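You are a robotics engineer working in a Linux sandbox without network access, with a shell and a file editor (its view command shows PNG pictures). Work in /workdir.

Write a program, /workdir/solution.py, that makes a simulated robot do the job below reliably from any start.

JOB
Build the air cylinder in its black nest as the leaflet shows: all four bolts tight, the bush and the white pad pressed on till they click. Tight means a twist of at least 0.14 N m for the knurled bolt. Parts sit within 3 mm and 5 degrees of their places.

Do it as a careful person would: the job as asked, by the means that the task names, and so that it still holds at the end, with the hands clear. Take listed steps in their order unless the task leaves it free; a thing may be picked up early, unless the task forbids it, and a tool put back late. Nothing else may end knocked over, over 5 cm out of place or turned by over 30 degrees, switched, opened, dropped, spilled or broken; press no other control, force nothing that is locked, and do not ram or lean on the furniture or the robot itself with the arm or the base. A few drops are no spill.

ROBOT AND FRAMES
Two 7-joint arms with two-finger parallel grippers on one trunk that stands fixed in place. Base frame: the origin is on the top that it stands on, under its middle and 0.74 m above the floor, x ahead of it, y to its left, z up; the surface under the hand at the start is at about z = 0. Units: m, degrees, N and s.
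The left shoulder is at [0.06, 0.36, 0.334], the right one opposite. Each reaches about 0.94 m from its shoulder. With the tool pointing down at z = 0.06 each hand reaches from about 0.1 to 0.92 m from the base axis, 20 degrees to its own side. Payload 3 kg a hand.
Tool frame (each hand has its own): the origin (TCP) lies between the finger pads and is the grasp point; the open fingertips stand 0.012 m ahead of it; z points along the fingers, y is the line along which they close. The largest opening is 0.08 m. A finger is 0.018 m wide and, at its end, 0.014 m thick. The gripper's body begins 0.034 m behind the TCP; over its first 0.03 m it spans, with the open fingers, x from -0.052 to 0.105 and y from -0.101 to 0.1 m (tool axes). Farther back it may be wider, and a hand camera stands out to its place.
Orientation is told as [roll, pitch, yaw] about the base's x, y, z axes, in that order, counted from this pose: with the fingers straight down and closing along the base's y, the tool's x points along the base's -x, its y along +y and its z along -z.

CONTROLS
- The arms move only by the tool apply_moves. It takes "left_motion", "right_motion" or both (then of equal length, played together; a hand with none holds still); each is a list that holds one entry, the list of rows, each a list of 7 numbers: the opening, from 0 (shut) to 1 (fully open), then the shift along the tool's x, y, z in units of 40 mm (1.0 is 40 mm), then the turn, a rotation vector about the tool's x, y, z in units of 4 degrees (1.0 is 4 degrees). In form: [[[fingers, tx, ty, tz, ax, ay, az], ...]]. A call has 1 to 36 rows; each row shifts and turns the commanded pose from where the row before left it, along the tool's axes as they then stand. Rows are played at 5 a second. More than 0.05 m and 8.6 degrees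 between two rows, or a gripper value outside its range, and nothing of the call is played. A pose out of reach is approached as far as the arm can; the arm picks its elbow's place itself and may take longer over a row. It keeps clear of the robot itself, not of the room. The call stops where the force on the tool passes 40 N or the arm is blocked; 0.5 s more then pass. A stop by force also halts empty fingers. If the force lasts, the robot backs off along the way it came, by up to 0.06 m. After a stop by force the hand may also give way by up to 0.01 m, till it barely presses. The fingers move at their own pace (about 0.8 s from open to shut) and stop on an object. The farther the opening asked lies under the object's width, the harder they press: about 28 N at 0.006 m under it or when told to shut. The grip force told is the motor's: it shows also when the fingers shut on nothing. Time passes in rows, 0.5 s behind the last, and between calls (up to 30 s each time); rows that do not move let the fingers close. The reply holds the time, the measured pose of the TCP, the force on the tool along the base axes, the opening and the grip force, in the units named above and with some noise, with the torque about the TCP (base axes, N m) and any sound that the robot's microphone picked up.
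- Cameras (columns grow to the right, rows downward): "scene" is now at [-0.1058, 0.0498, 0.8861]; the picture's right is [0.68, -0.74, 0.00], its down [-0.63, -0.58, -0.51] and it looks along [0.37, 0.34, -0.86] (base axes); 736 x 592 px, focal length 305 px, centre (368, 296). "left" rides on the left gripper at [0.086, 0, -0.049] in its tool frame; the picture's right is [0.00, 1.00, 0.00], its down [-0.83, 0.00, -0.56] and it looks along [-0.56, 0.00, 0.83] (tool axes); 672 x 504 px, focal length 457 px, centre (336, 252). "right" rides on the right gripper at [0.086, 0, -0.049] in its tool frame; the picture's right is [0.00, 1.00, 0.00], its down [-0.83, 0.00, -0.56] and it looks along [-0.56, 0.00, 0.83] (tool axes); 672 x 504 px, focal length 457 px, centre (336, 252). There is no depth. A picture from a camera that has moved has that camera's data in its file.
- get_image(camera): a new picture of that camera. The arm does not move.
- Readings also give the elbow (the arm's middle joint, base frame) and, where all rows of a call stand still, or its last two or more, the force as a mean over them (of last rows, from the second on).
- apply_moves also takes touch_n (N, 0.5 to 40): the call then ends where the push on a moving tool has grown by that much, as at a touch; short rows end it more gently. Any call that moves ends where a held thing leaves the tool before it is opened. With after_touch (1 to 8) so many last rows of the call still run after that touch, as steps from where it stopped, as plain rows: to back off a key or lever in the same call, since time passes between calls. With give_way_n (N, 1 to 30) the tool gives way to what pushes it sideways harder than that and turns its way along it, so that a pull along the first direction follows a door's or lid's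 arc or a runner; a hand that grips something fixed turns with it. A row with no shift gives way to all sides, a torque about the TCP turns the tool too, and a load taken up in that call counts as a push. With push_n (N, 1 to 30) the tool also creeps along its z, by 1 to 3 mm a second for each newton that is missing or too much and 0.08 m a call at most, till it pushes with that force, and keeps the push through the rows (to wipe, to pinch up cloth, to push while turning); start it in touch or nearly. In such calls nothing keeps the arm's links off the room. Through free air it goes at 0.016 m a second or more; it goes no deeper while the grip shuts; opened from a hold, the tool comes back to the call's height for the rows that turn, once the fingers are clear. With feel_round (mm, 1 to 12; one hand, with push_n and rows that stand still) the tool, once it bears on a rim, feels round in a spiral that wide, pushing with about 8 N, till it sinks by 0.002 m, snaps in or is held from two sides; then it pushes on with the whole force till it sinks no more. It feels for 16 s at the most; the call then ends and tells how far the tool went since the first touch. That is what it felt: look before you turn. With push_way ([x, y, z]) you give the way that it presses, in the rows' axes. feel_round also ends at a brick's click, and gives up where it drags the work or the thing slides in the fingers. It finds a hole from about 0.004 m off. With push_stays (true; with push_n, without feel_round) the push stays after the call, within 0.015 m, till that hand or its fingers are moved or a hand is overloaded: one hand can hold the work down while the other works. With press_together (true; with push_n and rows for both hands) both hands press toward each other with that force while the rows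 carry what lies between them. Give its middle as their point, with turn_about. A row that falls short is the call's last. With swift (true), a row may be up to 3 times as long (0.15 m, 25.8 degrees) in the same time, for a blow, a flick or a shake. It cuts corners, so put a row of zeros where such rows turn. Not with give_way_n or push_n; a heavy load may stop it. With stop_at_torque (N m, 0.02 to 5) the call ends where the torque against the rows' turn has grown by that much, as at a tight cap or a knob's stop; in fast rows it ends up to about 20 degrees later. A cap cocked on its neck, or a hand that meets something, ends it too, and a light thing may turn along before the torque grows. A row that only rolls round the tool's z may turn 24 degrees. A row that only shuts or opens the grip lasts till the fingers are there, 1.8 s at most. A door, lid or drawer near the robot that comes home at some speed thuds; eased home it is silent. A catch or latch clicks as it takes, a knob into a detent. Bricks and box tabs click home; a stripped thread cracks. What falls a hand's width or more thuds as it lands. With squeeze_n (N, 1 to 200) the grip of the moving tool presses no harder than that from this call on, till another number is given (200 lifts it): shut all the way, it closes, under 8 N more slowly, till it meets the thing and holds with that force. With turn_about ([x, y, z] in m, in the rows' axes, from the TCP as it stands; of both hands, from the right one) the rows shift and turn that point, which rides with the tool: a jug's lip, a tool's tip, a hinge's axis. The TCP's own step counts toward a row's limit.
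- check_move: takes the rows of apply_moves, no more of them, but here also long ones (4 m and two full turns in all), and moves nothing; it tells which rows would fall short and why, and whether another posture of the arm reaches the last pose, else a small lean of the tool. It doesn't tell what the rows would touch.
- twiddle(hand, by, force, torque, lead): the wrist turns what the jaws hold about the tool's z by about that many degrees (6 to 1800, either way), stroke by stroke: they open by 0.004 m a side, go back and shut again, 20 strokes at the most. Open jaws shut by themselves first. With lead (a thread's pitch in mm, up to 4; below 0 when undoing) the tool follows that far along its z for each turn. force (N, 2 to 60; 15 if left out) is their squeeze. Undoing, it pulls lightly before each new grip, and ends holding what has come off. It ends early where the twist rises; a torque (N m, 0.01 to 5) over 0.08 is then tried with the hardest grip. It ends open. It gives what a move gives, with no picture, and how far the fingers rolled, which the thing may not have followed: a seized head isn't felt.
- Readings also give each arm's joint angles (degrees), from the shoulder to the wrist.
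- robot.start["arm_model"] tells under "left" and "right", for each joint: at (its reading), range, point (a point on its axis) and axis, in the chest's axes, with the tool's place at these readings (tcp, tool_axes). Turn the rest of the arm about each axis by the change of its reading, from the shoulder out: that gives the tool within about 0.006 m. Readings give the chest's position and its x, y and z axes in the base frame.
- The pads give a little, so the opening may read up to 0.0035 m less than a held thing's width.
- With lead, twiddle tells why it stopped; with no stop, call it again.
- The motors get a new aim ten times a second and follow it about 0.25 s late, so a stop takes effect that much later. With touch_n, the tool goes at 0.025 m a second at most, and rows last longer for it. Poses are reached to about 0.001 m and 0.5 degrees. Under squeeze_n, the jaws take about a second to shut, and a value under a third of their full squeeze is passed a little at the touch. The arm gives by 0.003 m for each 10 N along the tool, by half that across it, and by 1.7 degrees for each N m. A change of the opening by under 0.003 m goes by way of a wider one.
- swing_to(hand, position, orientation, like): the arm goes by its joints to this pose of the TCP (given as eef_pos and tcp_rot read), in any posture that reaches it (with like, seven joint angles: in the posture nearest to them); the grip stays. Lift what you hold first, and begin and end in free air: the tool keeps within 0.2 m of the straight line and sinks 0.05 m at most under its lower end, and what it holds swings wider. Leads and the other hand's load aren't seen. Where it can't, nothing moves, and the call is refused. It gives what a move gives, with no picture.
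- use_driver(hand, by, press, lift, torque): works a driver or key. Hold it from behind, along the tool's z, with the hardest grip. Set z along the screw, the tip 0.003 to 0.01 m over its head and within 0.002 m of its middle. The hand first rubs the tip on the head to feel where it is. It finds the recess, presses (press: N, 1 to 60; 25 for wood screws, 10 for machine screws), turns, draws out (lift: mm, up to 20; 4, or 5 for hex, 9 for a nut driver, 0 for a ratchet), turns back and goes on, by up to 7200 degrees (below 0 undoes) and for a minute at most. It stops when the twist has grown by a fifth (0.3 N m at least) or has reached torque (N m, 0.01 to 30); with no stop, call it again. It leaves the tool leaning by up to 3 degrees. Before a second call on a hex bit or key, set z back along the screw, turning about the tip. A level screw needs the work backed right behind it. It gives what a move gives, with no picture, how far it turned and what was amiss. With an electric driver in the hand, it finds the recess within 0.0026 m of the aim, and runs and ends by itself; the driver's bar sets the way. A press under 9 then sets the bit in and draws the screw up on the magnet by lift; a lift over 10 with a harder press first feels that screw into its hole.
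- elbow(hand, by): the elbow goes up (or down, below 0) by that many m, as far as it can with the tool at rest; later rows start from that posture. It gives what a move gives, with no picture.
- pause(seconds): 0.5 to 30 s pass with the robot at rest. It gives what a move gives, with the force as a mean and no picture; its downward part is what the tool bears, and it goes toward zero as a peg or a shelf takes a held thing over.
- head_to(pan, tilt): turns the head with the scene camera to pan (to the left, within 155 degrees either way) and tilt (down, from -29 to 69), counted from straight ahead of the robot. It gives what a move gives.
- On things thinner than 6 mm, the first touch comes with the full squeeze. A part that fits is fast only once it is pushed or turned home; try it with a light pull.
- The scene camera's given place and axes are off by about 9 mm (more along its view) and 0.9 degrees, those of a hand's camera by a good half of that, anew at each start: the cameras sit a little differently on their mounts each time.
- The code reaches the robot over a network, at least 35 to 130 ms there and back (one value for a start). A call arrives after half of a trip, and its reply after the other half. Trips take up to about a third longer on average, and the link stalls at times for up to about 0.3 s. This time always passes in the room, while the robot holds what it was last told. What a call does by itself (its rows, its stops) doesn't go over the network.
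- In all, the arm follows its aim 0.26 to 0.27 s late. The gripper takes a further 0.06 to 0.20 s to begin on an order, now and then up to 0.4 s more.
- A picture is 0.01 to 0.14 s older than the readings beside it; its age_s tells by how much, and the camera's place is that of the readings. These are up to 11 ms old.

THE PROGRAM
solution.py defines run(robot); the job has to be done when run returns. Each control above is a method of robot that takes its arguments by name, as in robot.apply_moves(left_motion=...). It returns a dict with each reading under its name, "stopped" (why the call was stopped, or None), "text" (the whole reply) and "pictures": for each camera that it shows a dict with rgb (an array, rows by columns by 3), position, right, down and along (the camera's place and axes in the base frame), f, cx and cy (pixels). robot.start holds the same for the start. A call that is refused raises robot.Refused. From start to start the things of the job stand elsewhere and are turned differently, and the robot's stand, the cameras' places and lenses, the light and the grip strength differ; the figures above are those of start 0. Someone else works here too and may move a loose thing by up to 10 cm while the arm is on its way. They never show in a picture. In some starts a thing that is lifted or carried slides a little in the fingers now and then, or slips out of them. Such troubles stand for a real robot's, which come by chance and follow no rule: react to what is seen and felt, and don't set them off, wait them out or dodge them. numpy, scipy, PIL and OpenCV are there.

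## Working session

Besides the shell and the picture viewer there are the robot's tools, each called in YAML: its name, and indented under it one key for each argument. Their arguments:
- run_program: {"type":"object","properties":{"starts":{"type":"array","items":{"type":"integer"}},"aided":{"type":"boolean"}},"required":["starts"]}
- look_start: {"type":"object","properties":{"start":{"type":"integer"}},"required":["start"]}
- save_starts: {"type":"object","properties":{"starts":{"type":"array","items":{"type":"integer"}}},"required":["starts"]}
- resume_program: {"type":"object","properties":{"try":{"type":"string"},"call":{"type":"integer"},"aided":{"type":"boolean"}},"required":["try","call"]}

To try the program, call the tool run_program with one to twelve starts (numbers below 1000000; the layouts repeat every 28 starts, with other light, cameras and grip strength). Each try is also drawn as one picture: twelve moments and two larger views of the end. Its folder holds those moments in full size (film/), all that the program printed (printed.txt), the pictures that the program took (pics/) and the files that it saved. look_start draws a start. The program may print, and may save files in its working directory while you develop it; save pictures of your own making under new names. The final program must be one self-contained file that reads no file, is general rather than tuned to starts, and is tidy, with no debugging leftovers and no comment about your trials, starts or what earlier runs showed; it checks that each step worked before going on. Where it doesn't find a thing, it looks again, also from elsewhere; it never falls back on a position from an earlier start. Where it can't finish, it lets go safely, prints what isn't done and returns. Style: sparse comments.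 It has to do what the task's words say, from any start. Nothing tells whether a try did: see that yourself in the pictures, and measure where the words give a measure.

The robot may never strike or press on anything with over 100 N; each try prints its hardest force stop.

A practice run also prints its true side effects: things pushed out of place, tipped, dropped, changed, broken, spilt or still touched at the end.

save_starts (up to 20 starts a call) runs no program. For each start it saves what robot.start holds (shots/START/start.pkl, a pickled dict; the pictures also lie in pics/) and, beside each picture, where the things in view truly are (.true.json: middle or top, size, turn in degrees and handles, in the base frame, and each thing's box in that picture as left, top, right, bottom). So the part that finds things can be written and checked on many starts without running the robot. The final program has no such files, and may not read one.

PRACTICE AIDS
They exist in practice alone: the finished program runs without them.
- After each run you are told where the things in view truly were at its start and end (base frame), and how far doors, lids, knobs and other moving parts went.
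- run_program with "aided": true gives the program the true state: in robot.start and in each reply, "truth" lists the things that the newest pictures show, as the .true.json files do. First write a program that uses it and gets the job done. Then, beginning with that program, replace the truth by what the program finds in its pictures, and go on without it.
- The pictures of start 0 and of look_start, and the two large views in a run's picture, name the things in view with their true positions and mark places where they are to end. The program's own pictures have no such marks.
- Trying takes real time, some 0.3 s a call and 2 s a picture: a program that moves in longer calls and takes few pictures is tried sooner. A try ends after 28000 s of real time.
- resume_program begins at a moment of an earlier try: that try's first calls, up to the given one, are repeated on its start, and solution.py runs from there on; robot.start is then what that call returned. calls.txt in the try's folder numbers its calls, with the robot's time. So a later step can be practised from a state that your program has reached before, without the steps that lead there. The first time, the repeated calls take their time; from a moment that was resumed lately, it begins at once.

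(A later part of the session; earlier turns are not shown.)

```bash
cd /workdir && cat src/60_plan.py src/70_arm.py | head -c 29900
```

```text
# ---------------------------------------------------------------- choosing grips and postures

# How far below its top, in mm, the fingertips take each part, and how wide it is there.
HOLDS = {"rear head": (12, 58), "cushion ring": (5, 26), "barrel": (22, 38), "piston": (24, 10),
         "magnet ring": (7.5, 28), "spring": (16, 21.5), "front head": (12, 58), "bush": (8, 24),
         "bolt": (14, 17.6), "wiper ring": (7.5, 20), "pad": (11, 22)}
# How far from its foot a fallen part may be taken, where that is not its middle, and how wide it is there.
FALLEN_HOLDS = {"barrel": ((35, 38), (52, 38)), "piston": ((67, 10), (87, 10), (30, 10), (7, 31)),
                "spring": ((28, 21.5),), "bush": ((17, 24), (2, 16)), "bolt": ((115, 17.6), (78, 6), (30, 6))}
PORT_HEIGHT, PORT_ROOM = 0.012, 0.007
FINGER_PLAY, STROKE_PLAY = 0.012, 0.005
FINGER_END = vec(0.009, 0.014, TIP)
HOVER = 0.07
RELAY_COST, COST_LIMIT = 2.0, 30.0


@dataclass(eq=False)
class Grip:
    """A part as it sits in the tool frame, its width there, and how much wider the fingers open."""
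    held: Thing
    width: float
    cost: float = 0.0
    play: float = FINGER_PLAY

    @property
    def opening(self):
        return min(self.width + self.play, FULL_OPENING)

    def tool_for(self, thing, spin):
        axes = rz(spin) @ thing.axes @ self.held.axes.T
        return thing.middle - axes @ self.held.middle, axes

    @cached_property
    def sideways(self):
        """The same with the part off to one side, for a finger to push it to the middle."""
        room = (FULL_OPENING - self.opening) / 2
        return [Grip(self.held.shifted(vec(0, aside, 0)), self.width, self.cost + 2.5, self.play + 2 * abs(aside))
                for aside in (room / 2, -room / 2, room, -room) if abs(aside) > 4 * MM]


def grip_at(part, tip, axes, cost, width=None):
    return Grip(part.in_tool(tip - TIP * axes[:, 2], axes), width or HOLDS[part.kind][1] * MM, cost)


@cache
def standing_grips(kind, depth, handicap=0.0):
    height, inset, found = SHAPES[kind].height, min(depth / 2, TIP), []
    turns = range(0, 360, 90) if kind == "rear head" else [0]
    offsets = [0] if kind == "bolt" else vec(0, 1, -1) * (0.012 if "head" in kind else 3.5 * MM)
    for turn, pitch, offset in itertools.product(turns, range(-60, 61, 6), offsets):
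        axes, over_port = tool_axes(turn, pitch), turn % 180 > 0
        corner = inset * np.cos(np.radians(pitch)) + 7.5 * MM * abs(np.sin(np.radians(pitch)))
        contact = max(min(height - depth + corner, height - 2.5 * MM), corner + 1.5 * MM)
        tip = PORT_HEIGHT * UP - PORT_ROOM * axes[:, 2] if over_port else contact * UP + inset * axes[:, 2]
        cost = handicap + 0.5 * over_port + 0.2 * bool(pitch) + abs(pitch) / 40 + bool(offset)
        found.append(grip_at(standing(kind, (0, 0)), tip + offset * rz(turn)[:, 0], axes, cost))
    return sorted(found, key=lambda grip: grip.cost)


def low_grip(part, contact, axes, cost, width):
    """With the fingertips as far past a point as the table allows."""
    inset = (contact[2] - part.floor - 1.5 * MM - FINGER_END[0] * abs(axes[2, 0])) / -axes[2, 2]
    return grip_at(part, contact + min(inset, 5 * MM) * axes[:, 2], axes, cost, width)


@cache
def fallen_grips(kind, tilt):
    """Across the part, or at a higher cost, from end to end."""
    part, found = resting(kind, (0, 0), 0, tilt), []
    over_port = 0.018 * UP * part.shape.is_square * abs(part.axis[0])
    holds = ([(0, part.at + along * MM * part.axis, width * MM) for along, width in FALLEN_HOLDS.get(kind, ())]
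             or [(0, part.middle + over_port, None)])
    if kind == "piston":
        holds.append((90, part.at + 7 * MM * part.axis + 0.013 * UP, 0.0135))
    elif kind not in ("spring", "bolt") and abs(tilt - 90) < 25:
        holds.append((90, part.middle + over_port, np.ptp(part.shape.rims[:, :3] @ part.axes[0])))
    for (turn, contact, width), flip, pitch in itertools.product(holds, (0, 180), range(-54, 55, 6)):
        found.append(low_grip(part, contact, tool_axes(turn + flip, pitch), (abs(pitch) + turn) / 80, width))
    return sorted(found, key=lambda grip: grip.cost)


def grips(part):
    """The ways to hold a part, the plainest first."""
    if part.is_fallen:
        return fallen_grips(part.kind, round(part.tilt))
    depth, is_long = HOLDS[part.kind][0] * MM, part.kind in ("barrel", "piston", "spring")
    return standing_grips(part.kind, depth) + (standing_grips(part.kind, 0.011, 2.0) if is_long else [])


def rough_holds(part):
    """Holds that do for drawing a part along: a pinch at any angle, or a corner of the shut fingers on its top."""
    points = part.balls()[:, :3]
    top = points[points[:, 2] > points[:, 2].max() - MM].mean(0)
    core = top - min(part.shape.radius, (top[2] - part.floor) / 2) * UP
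    for yaw, pitch in itertools.product(range(0, 360, 15), range(-42, 43, 14)):
        axes = tool_axes(yaw, pitch)
        along, across, _ = ((points - top) @ rz(yaw)).T
        low, high = np.percentile(across[np.abs(along) < 0.011], (0, 100))
        if high - low < FULL_OPENING - FINGER_PLAY:
            yield low_grip(part, core + axes[:, 1] * (low + high) / 2, axes, 20 * (high - low), high - low)
        for roll in (8, -8, 16, -16, 22, -22) if top[2] - part.floor < 0.04 else ():
            rolled = axes @ turned(vec(roll, 0, 0))
            yield Grip(part.in_tool(top + rolled @ (FINGER_END * np.sign(rolled[2])), rolled), 0, 4 + abs(roll) / 20, 0)


@dataclass(eq=False)
class Site:
    """Where a part is taken or put: the heights that the hand may come down from, the better first,
    the work that the fingers may come close to, and how far the part is to be turned either way or drawn along."""
    thing: Thing
    rises: tuple
    work: tuple = ()
    spins: tuple = ()
    sweep: float = 0.0
    slide: tuple = (0.0, 0.0, 0.0)


@dataclass
class Stance:
    """A tool pose at a site, reached straight down from a posture that lies higher by the rise."""
    hand: str
    grip: Grip
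    site: Site
    at: np.ndarray
    axes: np.ndarray
    rise: float
    posture: np.ndarray
    cost: float

    def gap(self, thing):
        """How near the arm comes to a thing."""
        balls = hand_balls(self.hand, self.grip.opening)
        links = arm_balls(self.hand, lowered(self.hand, self.posture[None], self.rise)[-1, 0])
        centres, radii = np.vstack([placed(balls, self.at, self.axes), links]), np.r_[balls[:, 3], ARM_R]
        return (block_gaps(thing.blocks(), np.linspace(centres, centres + self.site.slide, 9)).min(-1) - radii).min()


def followed(hand, q, ats, axes):
    """The postures that an arm goes through as its tool follows some poses."""
    passed = []
    for at, goal in zip(ats, axes):
        for _ in range(2):
            J, (p, R) = jacobian(hand, q), tool_pose(hand, q)
            error = np.c_[at - p, np.cross(R, goal, axis=-2).sum(-1) / 2]
            q = q + np.degrees(J.swapaxes(1, 2) @ np.linalg.solve(J @ J.swapaxes(1, 2) + 1e-5 * np.eye(6),
                                                                  error[..., None]))[..., 0]
        passed.append(q)
    return np.array(passed)


def lowered(hand, q, drop):
    at, axes = tool_pose(hand, q[0])
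    return followed(hand, q, between(at, at - drop * UP, 0.025), itertools.repeat(axes))


def strain(q):
    """A cost that grows near the joints' limits and away from the plain elbow-up posture."""
    room = np.minimum(q - np.maximum(Q_MIN, (-180, -180, -180, 34, -180, -180, -360)), Q_MAX - q)
    room = (room * (1, 1, 1, 1.6, 1, 1, 0.7)).min(-1)
    cost = 3 * np.clip(1 - room / 20, 0, 1) ** 2 + np.abs(q[..., 2]) / 90 + np.abs(q[..., 4]) / 150
    return np.where(room > 4, cost + 1.5 * (q[..., 5] < 5) + np.maximum(q[..., 3] - 160, 0) / 5, np.inf)


def crowding(gap, enough):
    return np.where(gap >= 0, 2 * np.clip(1 - gap / enough, 0, 1) ** 2, np.inf)


def cramp(hand, room, grip, site, ats, axes):
    """The cost of the hand's nearness to other things, for each row of poses."""
    balls = hand_balls(hand, grip.opening)
    centres = placed(balls, ats, axes)
    close = np.min([centres[..., 2], *np.moveaxis(block_gaps(site.work, centres), -1, 0)], (0, 2)) - balls[:, 3]
    gap = np.minimum(room.gap(centres, balls[:, 3]).min(1), close[:, balls[:, 2] < -0.035].min(1))
    blocked = close.min(1) < 0
    if grip.play > FINGER_PLAY:
        pushed = site.thing.middle * (1, 1, 0) - grip.held.middle[1] * axes[:, 0, :, 1]
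        blocked |= block_gaps([*room.blocks, *site.work], pushed).min(-1) < HOLDS[site.thing.kind][1] * MM / 2
    cost = crowding(gap - 3 * MM, 0.015) + (crowding(close.min(1) - MM, 5 * MM) if site.sweep else 0)
    return np.where(blocked, np.inf, cost)


def best_stance(hand, room, grip, site, limit=COST_LIMIT):
    """The cheapest stance with that grip; None if none is under the limit."""
    spins = site.spins or np.arange(0, 360, site.thing.symmetry or 7.5)
    middle = int(np.ceil(site.sweep / 13 + norm(site.slide) / 0.02))
    shares = np.linspace(-1, 1, 2 * middle + 1)
    ats, axes = grip.tool_for(site.thing, np.add.outer(spins, shares * site.sweep))
    if limit <= grip.cost or axes[0, 0, 2, 2] > -0.15:
        return None
    ats, best = ats + np.outer(np.maximum(shares, 0), site.slide), None
    cramps = cramp(hand, room, grip, site, ats, axes)
    for (extra, rise), k in itertools.product(enumerate(site.rises), np.argsort(cramps)):
        cost, pose = grip.cost + cramps[k] + 1.5 * extra, (ats[k, middle], axes[k, middle])
        q = postures(hand, pose[0] + rise * UP, pose[1], 3.0) if cost < limit else np.zeros((0, 7))
        q = q[cost + strain(q) + 0.2 < limit]
        if not len(q):
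            continue
        passed = lowered(hand, q, rise)
        costs = cost + room.dislike(q) + np.abs(np.diff(passed, axis=0)).max((0, 2)) / 20
        swept = [followed(hand, passed[-1], ats[k, middle::way], axes[k, middle::way])[-1] for way in (1, -1) if middle]
        passed = np.array([passed[0], passed[len(passed) // 2], passed[-1], *swept])
        costs += strain(passed).max(0) * (2 if site.sweep else 1)
        passed, costs = passed[:, costs < limit], costs[costs < limit]
        if len(costs):
            costs += crowding(room.including(site.work).spare(hand, passed).min(0), 0.025)
            if costs.min() < limit:
                limit = costs.min()
                best = Stance(hand, grip, site, *pose, rise, passed[0, costs.argmin()], limit)
    return best


@dataclass
class Move:
    """One carry of a part, or without a put, a draw along the table. Its cost includes what has to follow.
    A bolt may be taken only to rake another part."""
    take: Stance
    put: Stance = None
    cost: float = 0.0
    raked: Thing = None


class Planner:
    """Plans the moves of one part, in the rooms that the two arms have."""

    def __init__(self, rooms, work):
        self.rooms, self.work, self.known = rooms, work, {}

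    def site(self, thing, any_yaw=False):
        near = block_gaps(self.work, thing.middle * (1, 1, 0)) < 0
        clear = max([0, *np.array(self.work)[near, 6] - thing.floor]) + 0.015
        low = HOVER if thing.kind == "bolt" else HOLDS[thing.kind][0] * MM + 0.018
        rises = sorted({max(HOVER, clear), max(low, clear)}, reverse=True)
        return Site(thing, rises, self.work, range(0, 360, 15) if any_yaw else ())

    def stance(self, hand, grip, site, limit):
        case = hand, grip, site.thing, *site.slide
        stance, tried = self.known.get(case, (None, 0))
        if not stance and limit > tried:
            stance = best_stance(hand, self.rooms[hand], grip, site, limit)
            self.known[case] = stance, limit
        return stance if stance and stance.cost < limit else None

    def cheapest(self, choices, limit=COST_LIMIT):
        best = None
        for hand, grip, site in choices:
            best = self.stance(hand, grip, site, best.cost if best else limit) or best
        return best

    def lift(self, hand, grip, site, limit):
        approaches = [grip, *grip.sideways] if site.thing.is_low or site.thing.is_fallen else [grip]
        return self.cheapest(((hand, approach, site) for approach in approaches), limit)

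    def lifts(self, part, limit):
        """The ways to take a part, as (grip, stance)."""
        site = self.site(part)
        for grip, hand in itertools.product(grips(part), HANDS):
            if take := self.lift(hand, grip, site, limit):
                limit = limit if part.is_fallen else min(limit, take.cost + 3)
                yield grip, take

    def is_handy(self, part, limit):
        site = self.site(part)
        return any(self.stance(hand, grip, site, limit) for grip in grips(part) if grip.cost < 1 for hand in HANDS)

    def direct(self, part, goal, limit=COST_LIMIT):
        best, site = None, self.site(part)
        for grip, hand in itertools.product(grips(part), HANDS):
            put = self.stance(hand, grip, goal, limit - grip.cost)
            if take := put and self.lift(hand, grip, site, limit - put.cost):
                limit = take.cost + put.cost
                best = Move(take, put, limit)
        return best

    def relay(self, part, spots, goal=None, limit=COST_LIMIT):
        """To the one of the free spots from which the goal is reached best."""
        lifts, best = sorted(self.lifts(part, limit - RELAY_COST), key=lambda lift: lift[1].cost), None
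        if goal:
            spots = [spot.moved(vec(0, 0, 0, yaw * UP)) for spot in spots for yaw in range(0, spot.symmetry or 1, 30)]
        for spot in spots if lifts else ():
            cost, site = RELAY_COST + abs(wrap(spot.tilt, 90)) / 8, self.site(spot, any_yaw=not goal)
            if goal:
                onward = self.direct(spot, goal, limit - cost - lifts[0][1].cost)
                cost += onward.cost if onward else np.inf
            for grip, take in lifts:
                if put := self.stance(take.hand, grip, site, limit - cost - take.cost):
                    limit = cost + take.cost + put.cost
                    best = Move(take, put, limit)
        return best

    def slides(self, part):
        """Short ways along the table to where a part can be taken."""
        floor = self.rooms["left"].including(self.work)
        slides = [length * rz(angle)[0] for length in (0.1, 0.06, 0.03) for angle in range(0, 360, 20)]
        gaps = floor.gap(np.linspace(0, slides, 9, axis=1)[:, :, None] + part.balls()[:, :3] * (1, 1, 0), 0)
        rolling = norm(np.cross(unit(np.array(slides)), part.axis))
        for k in np.argsort(0.2 * norm(slides) + 0.1 * rolling - np.minimum(gaps[:, -1], 0.055)):
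            if gaps[k].min() >= min(gaps[k, 0], 5 * MM) and self.is_handy(part.shifted(slides[k]), 6):
                yield slides[k]

    def holds(self, part):
        site = replace(self.site(part), spins=[0])
        found = [best_stance(hand, self.rooms[hand], hold, site, 12) for hold in rough_holds(part) for hand in HANDS]
        return sorted(filter(None, found), key=lambda stance: stance.cost)[:60]

    def draw(self, holds, slide):
        best = self.cheapest(((hold.hand, hold.grip, replace(hold.site, slide=slide)) for hold in holds), 12)
        return best and Move(best)

    def rake(self, part, slide, bolt, around):
        best, heading = None, np.degrees(np.arctan2(slide[1], slide[0]))
        bounds = replace(self.rooms["left"], blocks=FOOT_ZONES, clutter=None)
        for roll, lean, aside in itertools.product((0, 40, -40, 80, -80), (40.0, 52.0), (0, 20, -20, 40, -40)):
            pose = behind(part, unit(slide), rz(heading + aside) @ ry(lean) @ rz(roll))
            swept = np.linspace(0, slide, 9)[:, None] + pose.balls()[:, :3]
            if block_gaps(around, swept).min() > 3 * MM and bounds.gap(swept, 0).min() > 0:
                best = self.direct(bolt, replace(self.site(pose), slide=slide), best.cost - 1 if best else 12) or best
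        return best and replace(best, raked=part)


def behind(part, way, axes):
    """A leaning bolt with its tip just over the table, ready to push a low part that way."""
    tips = vec(part.middle[:2], 4.5 * MM) - np.arange(0, 0.09, MM / 2)[:, None] * way
    gaps = block_gaps(part.blocks(), tips[:, None] + np.arange(0, 0.07, MM)[:, None] * axes[:, 2]).min((1, 2))
    return Thing("bolt", tips[np.argmax(gaps > 5.5 * MM)], axes)


def turning_stance(rooms, site, heading, depth, sweeps):
    """The stance for the longest strokes on a bolt that lies in that heading from the rod."""
    best, limit = None, COST_LIMIT
    for sweep, grip, hand in itertools.product(sweeps, standing_grips("bolt", depth), HANDS):
        spins = [heading + side + aside for side in (0, 180) for aside in range(sweep - 50, 51 - sweep, 10)]
        grip = replace(grip, cost=4 * grip.cost + 100 / sweep, play=STROKE_PLAY)
        if stance := best_stance(hand, rooms[hand], grip, replace(site, spins=spins, sweep=sweep), limit):
            best, limit = stance, stance.cost
    return best


def righting_tilts(part):
    """The tilts at which a fallen part may be set down, for it to tip the rest of a quarter turn back."""
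    steady = 0.6 * np.degrees(np.arctan2(part.shape.radius, part.shape.height / 2))
    if part.tilt > 135:
        return [90, 99, 108] + [114, 119] * (not part.shape.is_square)
    if part.kind == "bolt" or part.kind == "bush" and part.tilt > 45:
        return []
    return [tilt for tilt in (0, 8, 16, 26, 34) if tilt <= steady * part.is_fallen]


def free_spots(room, part, ys, tilts):
    """Some places on the table, well apart, with room for a part and the hand."""
    points = grid((0.16, 0.47), ys, 0.01).reshape(-1, 1, 3)
    gap = room.gap(points + 5 * MM * UP, part.size if max(tilts, default=0) > 45 else part.shape.radius)
    merit = np.minimum(gap, 0.04) + 0.5 * np.minimum(room.gap(points + 0.1 * UP, 0), 0.13)
    merit[gap < 0.015] = 0
    spots = []
    while len(spots) < 10 and merit.max() > 0:
        spots.append(points[merit.argmax(), 0])
        merit[norm(points[:, 0] - spots[-1]) < 0.07] = 0
    return [resting(part.kind, spot, 0, tilt) for tilt in tilts for spot in spots]
# ---------------------------------------------------------------- driving an arm

def levelled(hand, axis, q):
    """Postures near the given ones in which an axis of the tool frame stands upright."""
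    for _ in range(3):
        at, axes = tool_pose(hand, q)
        q = followed(hand, q, [at], [turned(np.degrees(np.cross(axes @ axis, UP))) @ axes])[0]
    return q


def paced(hand, leg, gently):
    """Every so many of a fine row of postures, up to the last."""
    travel = norm(np.diff(link_frames(hand, leg)[0], axis=0))
    turn = np.abs(np.diff(leg, axis=0)).max(1) / (25 if gently else 45)
    way = np.cumsum(np.max([travel[:, 3] / 0.07, travel[:, 7] / 0.06 * gently, turn], 0))
    return leg[1:][np.searchsorted(way, np.linspace(0, way[-1], int(way[-1]) + 2)[1:])]


class Arm:
    """One arm with its gripper and camera. The readings are shared with the other arm."""

    def __init__(self, robot, hand, readings):
        self.robot, self.hand, self.readings = robot, hand, readings
        self.opening, self.held, self.held_width, self.clicked = FULL_OPENING, None, 0.0, False
        self.aim, self.aim_axes, self.clear_height = self.at, self.axes, 0.0
        self.lens, self.bias = np.zeros(6), []
        self.goal, self.shunned = self.q, []

    @property
    def q(self):
        return vec(self.readings[self.hand + "_joint angles"])

    @property
    def at(self):
        return vec(self.readings[self.hand + "_eef_pos"])

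    @property
    def axes(self):
        return Rotation.from_euler("xyz", self.readings[self.hand + "_tcp_rot"], degrees=True).as_matrix() @ DOWN

    @property
    def width(self):
        return self.readings[self.hand + "_width"]

    @property
    def touched(self):
        return bool(self.readings["stopped"])

    @property
    def load(self):
        return self.held.carried(self.at, self.axes)

    def balls(self):
        return np.c_[arm_balls(self.hand, self.q), ARM_R]

    def call(self, control, **arguments):
        reply = getattr(self.robot, control)(**arguments)
        self.readings.update(reply)
        heard = str(reply.get("heard"))
        clicks = heard.count("snap") + heard.count("click")
        self.clicked |= clicks > 0
        self.readings["catches"] += clicks - heard.count("pop")
        if reply.get("stopped") or "push_n" in arguments:
            self.aim = self.at
            if not {"touch_n", "push_n"} & arguments.keys() or norm(turn_of(self.axes.T @ self.aim_axes)) > 1.5:
                self.aim_axes = self.axes
        if self.held and self.width < self.held_width - 3.5 * MM:
            self.aim, self.aim_axes = self.at, self.axes
            raise Dropped(f"the {self.held.kind} has left the fingers")
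        return reply

    def play(self, rows, **options):
        """Rows of an opening, a shift and a turn. Tells whether they ran to their end."""
        rows = np.array(rows) / vec(FULL_OPENING, [0.04] * 3, [4] * 3)
        return not self.call("apply_moves", **{self.hand + "_motion": [rows.tolist()]}, **options)["stopped"]

    def go(self, at, axes=None, speed=0.1, **options):
        """Straight to a pose; tells whether the way was free."""
        axes = self.aim_axes if axes is None else axes
        shift, turn = (at - self.aim) @ self.aim_axes, turn_of(self.aim_axes.T @ axes)
        count = min(int(max(norm(shift) / speed * 5, norm(turn) / 6)) + 1, 36)
        self.aim, self.aim_axes = at, axes
        free = self.play([vec(self.opening, shift @ turned(turn * k / count) / count, turn / count)
                          for k in range(count)], **options)
        if norm(self.at - self.aim) > (4 * MM if "touch_n" in options else 0.012):
            self.aim, self.aim_axes, free = self.at, self.axes, False
        return free

    def fall_short(self):
        self.aim, self.aim_axes = self.at, self.axes
        self.shunned.append(self.goal)
        raise Trouble(f"the {self.hand} arm cannot get where it should")

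    def rise(self, **options):
        """Back up to where the last swing ended."""
        return self.aim[2] >= self.clear_height or self.go(vec(self.aim[:2], self.clear_height), **options)

    def push(self, force, seconds=1.0, **options):
        way = (-UP @ self.aim_axes).tolist()
        self.play([vec(self.opening, np.zeros(6))] * int(5 * seconds), push_n=force, push_way=way, **options)

    def grip(self, opening):
        if min(opening, FULL_OPENING) != self.opening:
            self.opening = min(opening, FULL_OPENING)
            self.play([vec(self.opening, np.zeros(6))] * 2)

    def stroke(self, about, sweep, pace, torque, count=1):
        """Turns what stands between the fingers clockwise about an upright line, from one side of the present
        pose to the other. Tells how far, and whether the twist reached that torque."""
        at, axes, wide = self.aim, self.aim_axes, self.opening
        play = partial(self.play, turn_about=((about - at) * (1, 1, 0) @ axes).tolist(), swift=pace > 8)

        def rows(opening, angle=0):
            steps = int(np.ceil(abs(angle) / (pace if angle > 0 else max(pace, 8)))) or 1
            return [vec(opening, -axes[2] * angle / steps * 0.005 * MM, -axes[2] * angle / steps)] * steps

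        def regrip(angle):
            return rows(wide) + rows(wide, -angle) + rows(wide) + rows(0)

        play(regrip(sweep)[1:])
        if play(rows(0, 2 * sweep) + (regrip(2 * sweep) + rows(0, 2 * sweep)) * (count - 1), stop_at_torque=torque):
            play(rows(wide) + rows(wide, -sweep))
            return 2 * sweep * count, False
        angle = sweep - turn_of(self.axes @ axes.T)[2]
        self.play(rows(wide) * 2)
        self.go(at, axes)
        return angle, True

    def swing(self, goal, room):
        """By a clear path of short joint moves to a posture. It plans anew where the arm strays from the path."""
        self.goal, self.clear_height = goal, 0.0
        for last in (False, False, True):
            if all(self.stride(q) < 0.02 or last for q in self.route(goal, room)):
                break
        self.clear_height = self.aim[2]

    def route(self, goal, room):
        """Postures on the way to a goal. A part is carried in small steps, and level if that can be done."""
        fingers = [[0, side * (self.width / 2 + 9 * MM), z, 14 * MM] for side in (1, -1) for z in (0, -0.02)]
        balls = np.vstack([PALM * vec(SIDE[self.hand], 1), fingers] + ([self.held.balls()[::2]] if self.held else []))

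        def spare(q):
            q = mended(q)
            centres = placed(balls, *tool_pose(self.hand, q))
            own = norm(centres[..., None, :] - arm_balls(self.hand, q)[:, None, UPPER_BALLS]) - BALL_R[UPPER_BALLS]
            near = np.minimum(centres[..., 2], own.min(-1)) - balls[:, 3]
            gap = np.minimum(room.gap(centres, balls[:, 3]), near.min(-1))
            return np.minimum(room.spare(self.hand, q), (gap - margin) * 0.015 / margin) - (joint_room(q) < -2)

        ways = [(np.array, 0.035, 0), (np.array, 0.022, 200), (np.array, 0.012, 900)]
        if self.held and not self.load.is_fallen and not self.held.carried(*tool_pose(self.hand, goal)).is_fallen:
            ways = [(partial(levelled, self.hand, self.held.axis), margin, 0) for margin in (0.035, 0.02)] + ways
        for mended, margin, tries in ways:
            if path := find_path(self.hand, self.q, goal, spare, tries):
                legs = [mended(between(start, node, 0.5)) for start, node in zip([self.q, *path], path)]
                if max(np.abs(np.diff(leg, axis=0)).max() for leg in legs) < 2:
                    return [q for leg in legs for q in paced(self.hand, leg, bool(self.held))][:-1] + [goal]
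        return self.fall_short()

    def stride(self, q, halvings=2):
        """To a posture nearby; tells how far the links end from it.

        What the robot refuses is done in halves, and at last in a straight line."""
        at, axes = tool_pose(self.hand, q)
        angles = Rotation.from_matrix(axes @ DOWN).as_euler("xyz", degrees=True)
        try:
            if not self.call("swing_to", hand=self.hand, position=at.tolist(), orientation=angles.tolist(),
                             like=q.tolist())["stopped"]:
                self.aim, self.aim_axes = at, axes
        except self.robot.Refused:
            for half in ((self.q + q) / 2, q) if halvings else ():
                self.stride(half, halvings - 1)
            if not halvings:
                self.go(at, axes)
        if norm(self.at - at) > 0.012:
            self.fall_short()
        return norm(arm_balls(self.hand, self.q) - arm_balls(self.hand, q))[np.nonzero(BALL_LINK > 2)].max()

    def picture(self, others):
        self.call("pause", seconds=0.5)
        picture = self.call("get_image", camera=self.hand)["pictures"][self.hand]
        self.bias.append(picture["position"] - self.at - self.axes @ CAMERA_AT)
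        picture = dict(picture, position=picture["position"] - np.median(self.bias, 0))
        return View(picture, self.lens, self.width, np.vstack([others, self.balls()[:len(BALL_R)]]))
```

```bash
cd /workdir && tail -n 25 src/50_find.py; sed -n 1,400p src/80_job.py
```

```text
    points = grid(*np.c_[FIELD_FROM, FIELD_TO][:2], VOXEL)
    woods = [np.uint8(view.colour("wood") > 0.5) * view.open_pixels() for view in views]
    woods = [cv2.erode(cv2.medianBlur(wood, 3), np.ones((5, 5))) for wood in woods]
    free = np.array([sum(view.sample(wood, view.project(points + z * UP), cv2.INTER_NEAREST)
                         for view, wood in zip(views, woods)) for z in np.arange(0, LEAFLET_HEIGHT, VOXEL)]) > 0
    heights = np.argmax(np.concatenate([free[:-2] & free[1:-1] & free[2:], np.ones_like(free[:1])]), 0) * VOXEL
    unseen = sum(view.sample(unhidden(view, room.leaflets), view.project(points), cv2.INTER_NEAREST)
                 * view.shows(points + 3 * VOXEL * UP) for view in views) < 2
    x, y = points[..., 0], points[..., 1]
    gap = room.including(ARM_FEET).gap(points[..., None, :], 0)
    heights[unseen | (gap < 0.012) | (x < 0.03) | (y > room.left_wall - 0.04)] = 0
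    heights[(gap < 0.05) & ~ndimage.binary_opening(heights > 0, np.ones((2, 2)))] = 0
    for leaflet in room.leaflets:
        heights[unseen & (x > leaflet.at[0]) & (y < leaflet.at[1] - LEAFLET_WIDTH - 0.05)] = LEAFLET_HEIGHT
    return heights


def clutter_field(heights):
    """Distances to the clutter. Tall things are given more room, as leads may hang from them."""
    tall = ndimage.grey_dilation(ndimage.grey_opening(heights * (heights > 0.15), size=3), size=7)
    levels = np.arange(FIELD_FROM[2], FIELD_TO[2], VOXEL)
    taken = levels < np.maximum(heights, tall)[..., None]
    return np.float32((ndimage.distance_transform_edt(~taken) - 0.6) * VOXEL)


# ---------------------------------------------------------------- the job

@dataclass
class Step:
    """A part, the built thing that it is aimed at, and heights of its foot in mm:
    where it first meets the work, where the hand lets go, and where it ends."""
    kind: str
    guide: str
    meets: float
    release: float
    seat: float
    corner: int = None

    @property
    def name(self):
        return self.kind if self.corner is None else f"{self.kind} {self.corner + 1}"

    @property
    def falls(self):
        return self.release > self.seat

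    @property
    def clicks(self):
        return self.kind in ("bush", "pad")

    @property
    def offset(self):
        return np.zeros(3) if self.corner is None else vec(BOLT_HOLES[self.corner], 0) * MM

    def is_seated(self, part, seat):
        """Whether a part is in its place, or needs no more than a push to be."""
        height, tilt = (5 * MM, 16) if self.clicks or self.kind == "cushion ring" else (3.5 * MM, 8)
        off, turn = part.middle - seat.middle, wrap(part.yaw - seat.yaw, seat.symmetry or 1)
        return norm(off[:2]) < 5 * MM and abs(off[2]) < height and part.tilt < tilt and abs(turn) < 5


STEPS = [
    Step("rear head", "nest", 18, 8, 8),
    Step("cushion ring", "rear head", 30, 28.6, 22),
    Step("barrel", "rear head", 32, 26, 26),
    Step("piston", "barrel", 96, 32, 32),
    Step("magnet ring", "piston", 144, 110, 46),
    Step("spring", "piston", 144, 84, 55),
    Step("front head", "barrel", 144, 90, 90),
    Step("bush", "piston", 144, 100, 100),
    *[Step("bolt", "front head", 112, 24, 24, corner) for corner in range(4)],
    Step("wiper ring", "front head", 144, 132, 121),
    Step("pad", "front head", 144, 132, 132),
]
IN_BARREL = {"magnet ring": "black", "spring": "green"}
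BUSH_HELD_SIDEWAYS = 112
ATTEMPTS = 16
SEEN, PLAINLY_SEEN = 0.24, 0.36

# A bolt's foot when it is home, its turn on the way there, and twists in N m: to run it down, then to tighten it.
BOLT_HOME, BOLT_TURN = 18 * MM, 2160
RUN_DOWN_TWIST, TIGHT_TWISTS = 0.1, (0.21, 0.21, 0.19, 0.18, 0.17, 0.16, 0.15, 0.15)


class Job:
    def __init__(self, robot):
        self.readings = dict(robot.start, catches=0)
        self.arms = {hand: Arm(robot, hand, self.readings) for hand in HANDS}
        front = max((arm.balls() @ (1, 0, 0, 1)).max() for arm in self.arms.values())
        self.base = Room(1.0, front + 0.02, blocks=(block((0.55, 0), LEAFLET_HEIGHT + 0.02, (0.3, 1)),))
        self.fixtures, self.loose, self.lost, self.built = [], [], [], {}
        self.reachable, self.taken, self.tries, self.turned = set(), None, Counter(), Counter()

    # ------------------------------------------------------------ getting about and looking

    def others(self, *without):
        return [thing for thing in (*self.fixtures, *self.loose, *self.built.values()) if thing not in without]

    def other_arm(self, hand):
        return self.arms[HANDS[hand == "left"]]

    def room(self, hand, *without, other_posture=PARKED):
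        balls = np.c_[arm_balls(self.other_arm(hand).hand, other_posture), ARM_R + 0.01]
        blocks = blocks_of(self.others(*without))
        caution = min(sum(len(arm.shunned) for arm in self.arms.values()), 2) * 1.5 * MM
        blocks += [zone + block((0, 0), caution, radius=caution) for zone in FOOT_ZONES]
        return replace(self.base.including(blocks), balls=np.vstack([MAST, balls]), shunned=self.arms[hand].shunned)

    def swing(self, hand, posture):
        arm, other = self.arms[hand], self.other_arm(hand)
        if np.abs(other.q - PARKED).max() > 6:
            other.swing(PARKED, self.room(other.hand, other_posture=arm.q))
        arm.swing(posture, self.room(hand))

    def miss(self, part):
        if part in self.loose:
            self.loose.remove(part)
            self.lost.append(part)

    def look(self, hand):
        """A picture. Parts that it shows to have left their places are noted as lost."""
        arm = self.arms[hand]
        view = arm.picture(np.vstack([MAST, self.other_arm(hand).balls()]))
        for part in list(self.loose):
            if is_gone(part, view, self.others(part) + ([arm.load] if arm.held else [])):
                self.miss(part)
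        return view

    def viewpoint(self, hand, eye, yaw, pitch):
        """The cost of bringing the camera to a place, and the posture for it."""
        room, axes = self.room(hand), tool_axes(yaw, pitch)
        at, balls = eye - axes @ CAMERA_AT, hand_balls(hand, FULL_OPENING)
        q = postures(hand, at, axes, 4.0)
        if not len(q) or room.gap(placed(balls, at, axes), balls[:, 3]) < 0.02:
            return np.inf, None
        cost = strain(q) + room.dislike(q) + crowding(room.spare(hand, q), 0.02) + norm(q - self.arms[hand].q) / 90
        return cost.min(), q[cost.argmin()]

    def views_from(self, hand, places):
        """Pictures from those of the camera places (x, y, z, yaw, pitch) that the arm reaches."""
        views = []
        for *eye, yaw, pitch in places:
            cost, posture = self.viewpoint(hand, eye, yaw, pitch)
            if np.isfinite(cost):
                with suppress(Trouble):
                    self.swing(hand, posture)
                    views.append(self.look(hand))
        return views

    def views_of(self, point, count, distance):
        """Pictures of a point from above and from several sides."""
        def cost(hand, place):
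            is_parked = self.arms[hand].at[2] > 0.6
            return self.viewpoint(hand, place[:3], *place[3:])[0] + 1.5 * is_parked + 6 * (place[4] != 34)

        places = [vec(point - distance * (tool_axes(yaw, pitch) @ CAMERA_AXES)[:, 2], yaw, pitch)
                  for yaw in range(-180, 180, 30) for pitch in (8, 34, 54)]
        views = []
        for _ in range(count):
            hand, place = min(itertools.product(HANDS, places), key=lambda option: cost(*option))
            self.arms[hand].grip(FULL_OPENING)
            views += self.views_from(hand, [place])
            places = [other for other in places if norm((other - place)[:3]) > 0.3 * distance]
        return views

    def survey(self):
        for arm in self.arms.values():
            arm.go(arm.at + vec(-0.3 * max(arm.at[0] - 0.4, 0), 0, 0.1))
        views = self.views_from("left", [(0.28, 0.32, 0.48, 0, 34)])
        self.base.left_wall = (self.arms["left"].balls() @ (0, 1, 0, 1)).max()
        for x, yaw, pitch in (0.34, -60, 5), (0.3, 20, 24), (0.25, 0, 34):
            self.base.left_wall = wall = max(table_edge(views) - 0.01, self.base.left_wall)
            views += self.views_from("left", [(x, wall - 0.165, 0.45, yaw, pitch)])
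        views += self.views_from("left", [(0.37, wall - 0.36, 0.44, 0, 44), (0.34, wall - 0.56, 0.42, 60, 5),
                                          (0.25, 0.12, 0.48, 0, 34)])
        views += self.views_from("right", [(0.3, -0.42, 0.5, 0, 34), (0.25, -0.1, 0.48, 0, 34),
                                           (0.32, 0.2, 0.48, 0, 34), (0.34, 0.22, 0.42, -40, 5),
                                           (0.39, 0.1, 0.44, 20, 44), (0.36, 0, 0.42, 70, 5)])
        calibrate(views, [arm.lens for arm in self.arms.values()])
        for y in (wall - 0.3, wall - 0.55, None):
            try:
                return self.identify(views)
            except Missing:
                if y is None:
                    raise
                views += self.views_of(vec(0.3, y, 0), 4, 0.48)

    def identify(self, views):
        def find(kind, xs, least_y, count=1):
            found = candidates(kind, views, xs, (least_y, wall), leaflets, things, count + 2)
            if len(found) < count or found[count - 1][0] < 0.01:
                raise Missing(f"the {kind} is nowhere to be seen")
            return [thing for _, thing in found[:count]]

        wall, leaflets, things = table_edge(views) + 2 * MM, [], []
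        nest, = find("nest", (0.05, 0.6), -0.3)
        leaflets, things = find("leaflet", (0.3, 0.65), nest.at[1] - 0.35), [nest]
        for kind in list(LOOKS)[2:]:
            things += find(kind, (0.02, 0.62), nest.at[1] - 0.52, sum(step.kind == kind for step in STEPS))
        bolts = np.array([thing.at for thing in things if thing.kind == "bolt"])
        row = np.linalg.svd(bolts - bolts.mean(0))[2][0]
        self.fixtures = [standing("bolt block", bolts.mean(0), np.degrees(np.arctan2(row[1], row[0])))]
        self.built, self.loose = {"nest": nest}, things[1:]
        self.base = Room(wall, leaflets[0].at[0] + LEAFLET_DEPTH, leaflets)
        self.base.clutter = clutter_field(clutter_heights(views, replace(self.room("left"), balls=MAST)))

    def is_in_barrel(self, part):
        """Whether a part shows in its place there, seen from straight above."""
        mouth = self.built["barrel"].top
        views = self.views_of(mouth, 1, 0.2)
        share = colour_share(views, IN_BARREL[part.kind], mouth + MM * grid((-11, 11), (-11, 11), 0.5)).mean()
        return share > 0.15 and self.locate(part, views[0], 3 * MM)

    def search(self, part, step):
        """Looks for a lost part near where it was, then all over the table. What was on the rod cannot be far."""
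        room = self.base.including(ARM_FEET + blocks_of(self.others()))
        seat, is_due, sinks = self.place_of(step, step.seat), part.kind == step.kind, part.kind in IN_BARREL
        if is_due and sinks and self.is_in_barrel(seat):
            return seat
        seek = partial(sighting, part.kind, room=room, others=self.others(), seats=[seat] * (is_due and not sinks))
        table = [vec(x, y, 0) for y in np.arange(room.left_wall - 0.14, -0.45, -0.26) for x in (0.2, 0.42)]
        for centre in part.middle * (1, 1, 0), *sorted(table, key=lambda place: norm(place - part.middle)):
            found, contrast = seek(self.views_of(centre, 3, 0.33), centre, 0.23)
            if contrast > SEEN and (contrast < PLAINLY_SEEN or norm((found.middle - centre)[:2]) > 0.1):
                found, contrast = seek(self.views_of(found.middle, 3, 0.26), found.middle, 0.03 + found.size)
            if contrast > (SEEN + PLAINLY_SEEN) / 2:
                return found
            if sinks and norm((part.middle - seat.middle)[:2]) < 3 * MM and part.floor < 0.14:
                return seat
        raise Missing(f"the {part.kind} is nowhere to be seen")

    def recover(self, part, step):
        found, seat = self.search(part, step), self.place_of(step, step.seat)
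        self.lost.remove(part)
        if part.kind != step.kind or not step.is_seated(found, seat):
            self.loose.append(found)
        elif step.kind == "cushion ring":
            self.reseat(step)
        else:
            self.built[step.name] = seat.shifted((found.at - seat.at) * (1, 1, 0))

    # ------------------------------------------------------------ planning

    def place_of(self, step, height):
        guide, square = self.built[step.guide], self.built.get("rear head", self.built["nest"])
        return standing(step.kind, guide.top + guide.axes @ step.offset, square.yaw, height * MM)

    def work(self, *without):
        return blocks_of(built for built in self.built.values() if built not in without)

    def goal(self, step):
        top = max(built.top[2] for built in self.built.values())
        return Site(self.place_of(step, step.release), tuple(top - step.release * MM + vec(0.035, 0.015)), self.work())

    def planner(self, *without):
        return Planner({hand: self.room(hand, *without, *self.built.values()) for hand in HANDS}, self.work())

    def movable(self):
        return [part for part in self.loose if part.kind != "bolt"]

    def spots(self, part, tilts=None):
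        room = replace(self.room("left", part), balls=MAST)
        return free_spots(room, part, (self.built["nest"].at[1] - 0.33, room.left_wall), tilts or righting_tilts(part))

    def forestall(self, step):
        """A move that frees a later part before the bolts are used up, or before the growing work shuts it in."""
        for part in self.movable() if step.corner == 0 else ():
            if not any(self.planner(*self.movable()).lifts(part, COST_LIMIT)) and (move := self.extricate(part)):
                return move
        nest = self.built["nest"]
        for part in set(self.movable()) - self.reachable:
            earlier = itertools.takewhile(lambda other: other.kind != part.kind, STEPS)
            work = [standing(other.kind, nest.at + other.offset, nest.yaw, other.seat * MM) for other in earlier]
            then = Planner(self.planner(*self.movable()).rooms, blocks_of([nest, *work]))
            if part.kind == step.kind or norm(part.at - nest.at) > 0.15 or any(then.lifts(part, 7)):
                self.reachable.add(part)
            elif move := self.planner(part).relay(part, [spot for spot in self.spots(part) if then.is_handy(spot, 3)]):
                return move
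        return None

    def plan(self, step):
        """The next move: the part to its place, or to a better spot, or a part that is in the way to a free one."""
        goal, parts = self.goal(step), [part for part in self.loose if part.kind == step.kind]

        def best_move(part, limit, *without):
            ways = self.planner(part, *without)
            direct = ways.direct(part, goal, limit)
            if direct and (not part.is_fallen or part.kind == "spring"):
                limit = direct.cost - 0.5
            return ways.relay(part, self.spots(part), None if part.is_fallen else goal, limit) or direct

        move = None
        for part in parts:
            move = best_move(part, move.cost if move else COST_LIMIT) or move
        part = move.take.site.thing if move else parts[0]
        move = (self.make_room(part, best_move(part, move.cost - 6 if move else COST_LIMIT, *self.movable())) or move
                or self.lay_elsewhere(part, goal) or self.extricate(part)
                or self.make_room(part, self.extricate(part, *self.movable())))
        if not move:
            self.tries["plan"] += 1
            self.miss(part)
            self.start_afresh()
            raise (Trouble if self.tries["plan"] < 3 else Missing)(f"no arm gets at the {step.kind}")
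        return move

    def make_room(self, part, wanted):
        """A move that takes another part out of the way of the wanted one."""
        def gap(thing):
            return min(stance.gap(thing) for stance in (wanted.take, wanted.put) if stance)

        for other in sorted(self.movable(), key=gap) if wanted else ():
            if other is not part and gap(other) < 0.012:
                if move := self.planner(other).relay(other, [spot for spot in self.spots(other) if gap(spot) > 0.025]):
                    return move
        return None

    def lay_elsewhere(self, part, goal):
        """A move that takes a fallen part, as it lies, to where it can be righted."""
        spots = self.spots(part, [LYING_TILT[part.kind]]) if part.is_fallen else []
        return self.planner(part).relay(part, spots, None if righting_tilts(part) else goal)

    def extricate(self, part, *without):
        """A move that draws a part out of a tight place, with the fingers or with a bolt as a rake.
        Each time that this is needed again, it is another one."""
        def moves():
            for slide in itertools.islice(ways.slides(part), 16):
                yield ways.draw(holds, slide)
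                if bolts and (part.is_low or part.is_fallen):
                    bolt = min(bolts, key=lambda bolt: norm(bolt.at - part.at))
                    yield self.planner(part, bolt, *without).rake(part, slide, bolt, around)

        ways = self.planner(part, *without)
        holds, around = ways.holds(part), blocks_of(self.others(part, *without))
        bolts = [bolt for bolt in self.loose if bolt.kind == "bolt" and not bolt.is_fallen]
        return [None, *itertools.islice(filter(None, moves()), self.tries["draw"] % 5 + 1)][-1]

    def plan_held(self, arm, step, give_up):
        """A stance for a part that is still in the hand: at its place if it is to go there, else at a free spot."""
        ways, grip = self.planner(), Grip(arm.held, arm.width)
        spots = [ways.site(spot, any_yaw=True) for spot in self.spots(self.taken)] or [ways.site(self.taken)]
        choices = [[self.goal(step)] * (arm.held.kind == step.kind), spots][::-1 if give_up else 1]
        lying = [ways.site(spot, any_yaw=True) for spot in self.spots(self.taken, [LYING_TILT[arm.held.kind]])]
        for sites in *choices, lying:
            if stance := ways.cheapest((arm.hand, grip, site) for site in sites):
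                return stance
        raise Trouble(f"there is no place for the {arm.held.kind}")

    # ------------------------------------------------------------ handling

    def locate(self, thing, view, shift, others=(), least=SEEN):
        """Corrects a resting thing's place from a view; tells whether that shows it."""
        turn = min(0.1 / thing.size, 6) * bool(thing.symmetry)
        seen, contrast = fit(thing, [view], level(shift, turn), [*self.others(thing), *others])
        if contrast > least:
            thing.at, thing.axes = seen.at, seen.axes
        return contrast > least

    def approach(self, stance):
        """Brings the fingers down around a loose part, aiming by sight."""
        arm, part = self.arms[stance.hand], stance.site.thing
        planned, low = replace(part), min(HOLDS[part.kind][0] * MM + 0.012, stance.rise)
        arm.grip(FULL_OPENING)
        self.swing(arm.hand, stance.posture)
        for height, shift in (low, 4 * MM), (0, 2 * MM):
            view = self.look(arm.hand)
            if not self.locate(part, view, shift) and arm.opening:
                self.miss(part)
            if self.lost:
                raise Trouble(f"the {self.lost[0].kind} is no longer where it was")
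            turn = part.axes @ planned.axes.T
            at, axes = part.at + turn @ (stance.at - planned.at), turn @ stance.axes
            arm.opening = stance.grip.opening
            arm.go(vec(at[:2], arm.aim[2]), axes)
            if arm.go(at + height * UP, axes, touch_n=4) and (lag := arm.at[2] - at[2]) > 1.5 * MM > height:
                arm.go(at - lag * UP, axes, touch_n=4)
            if arm.at[2] > at[2] + 1.1 * height + (2 if arm.opening else 5) * MM:
                if arm.touched:
                    self.miss(part)
                arm.fall_short()
        return arm, part, stance.grip.held.carried(at, axes).in_tool(arm.at, arm.axes)

    def take(self, stance):
        arm, part, held = self.approach(stance)
        held.at[1] -= held.middle[1]
        arm.grip(0)
        if abs(arm.width + MM - stance.grip.width) > 3 * MM + 0.1 * stance.grip.width * part.is_fallen:
            self.miss(part)
            raise Trouble(f"the fingers did not get the {part.kind}")
        self.loose.remove(part)
        self.taken, arm.held, arm.held_width = part, held, arm.width
        arm.rise(speed=0.05)
        self.measure_held(arm, self.look(arm.hand))

    def draw(self, stance):
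        arm, part, _ = self.approach(stance)
        if arm.opening:
            arm.grip(0)
            arm.go(arm.aim + MM * UP)
            arm.go(arm.aim + stance.site.slide, touch_n=6)
            self.let_go(arm)
        else:
            arm.push(4)
            arm.go(arm.aim + stance.site.slide, speed=0.02, push_n=4, push_way=(-arm.aim_axes[2]).tolist())
        part.at = part.at + stance.site.slide
        self.miss(part)
        arm.rise()

    def rake(self, part, stance):
        """Draws a part along with the held bolt, in short strokes that are each aimed by sight."""
        arm, bolt = self.arms[stance.hand], stance.site.thing
        goal = part.at + stance.site.slide
        self.swing(arm.hand, stance.posture)
        for _ in range(8):
            view = self.look(arm.hand)
            if not self.locate(part, view, 9 * MM, [self.measure_held(arm, view)]) or norm(goal - part.at) < 8 * MM:
                break
            way, length = unit(goal - part.at), min(norm(goal - part.at), 0.022)
            at, axes = self.pose_for(stance, behind(part, way, bolt.axes), 3)
            arm.go(vec(at[:2], arm.aim[2]), axes)
            arm.go(at, axes, touch_n=3)
            if arm.at[2] > at[2] + 5 * MM:
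                break
            arm.go(arm.aim + (length + 3 * MM) * way, axes, touch_n=5)
            part.at = part.at + length * way
            arm.go(arm.aim + (2 * part.middle[2] + 8 * MM) * UP)
```

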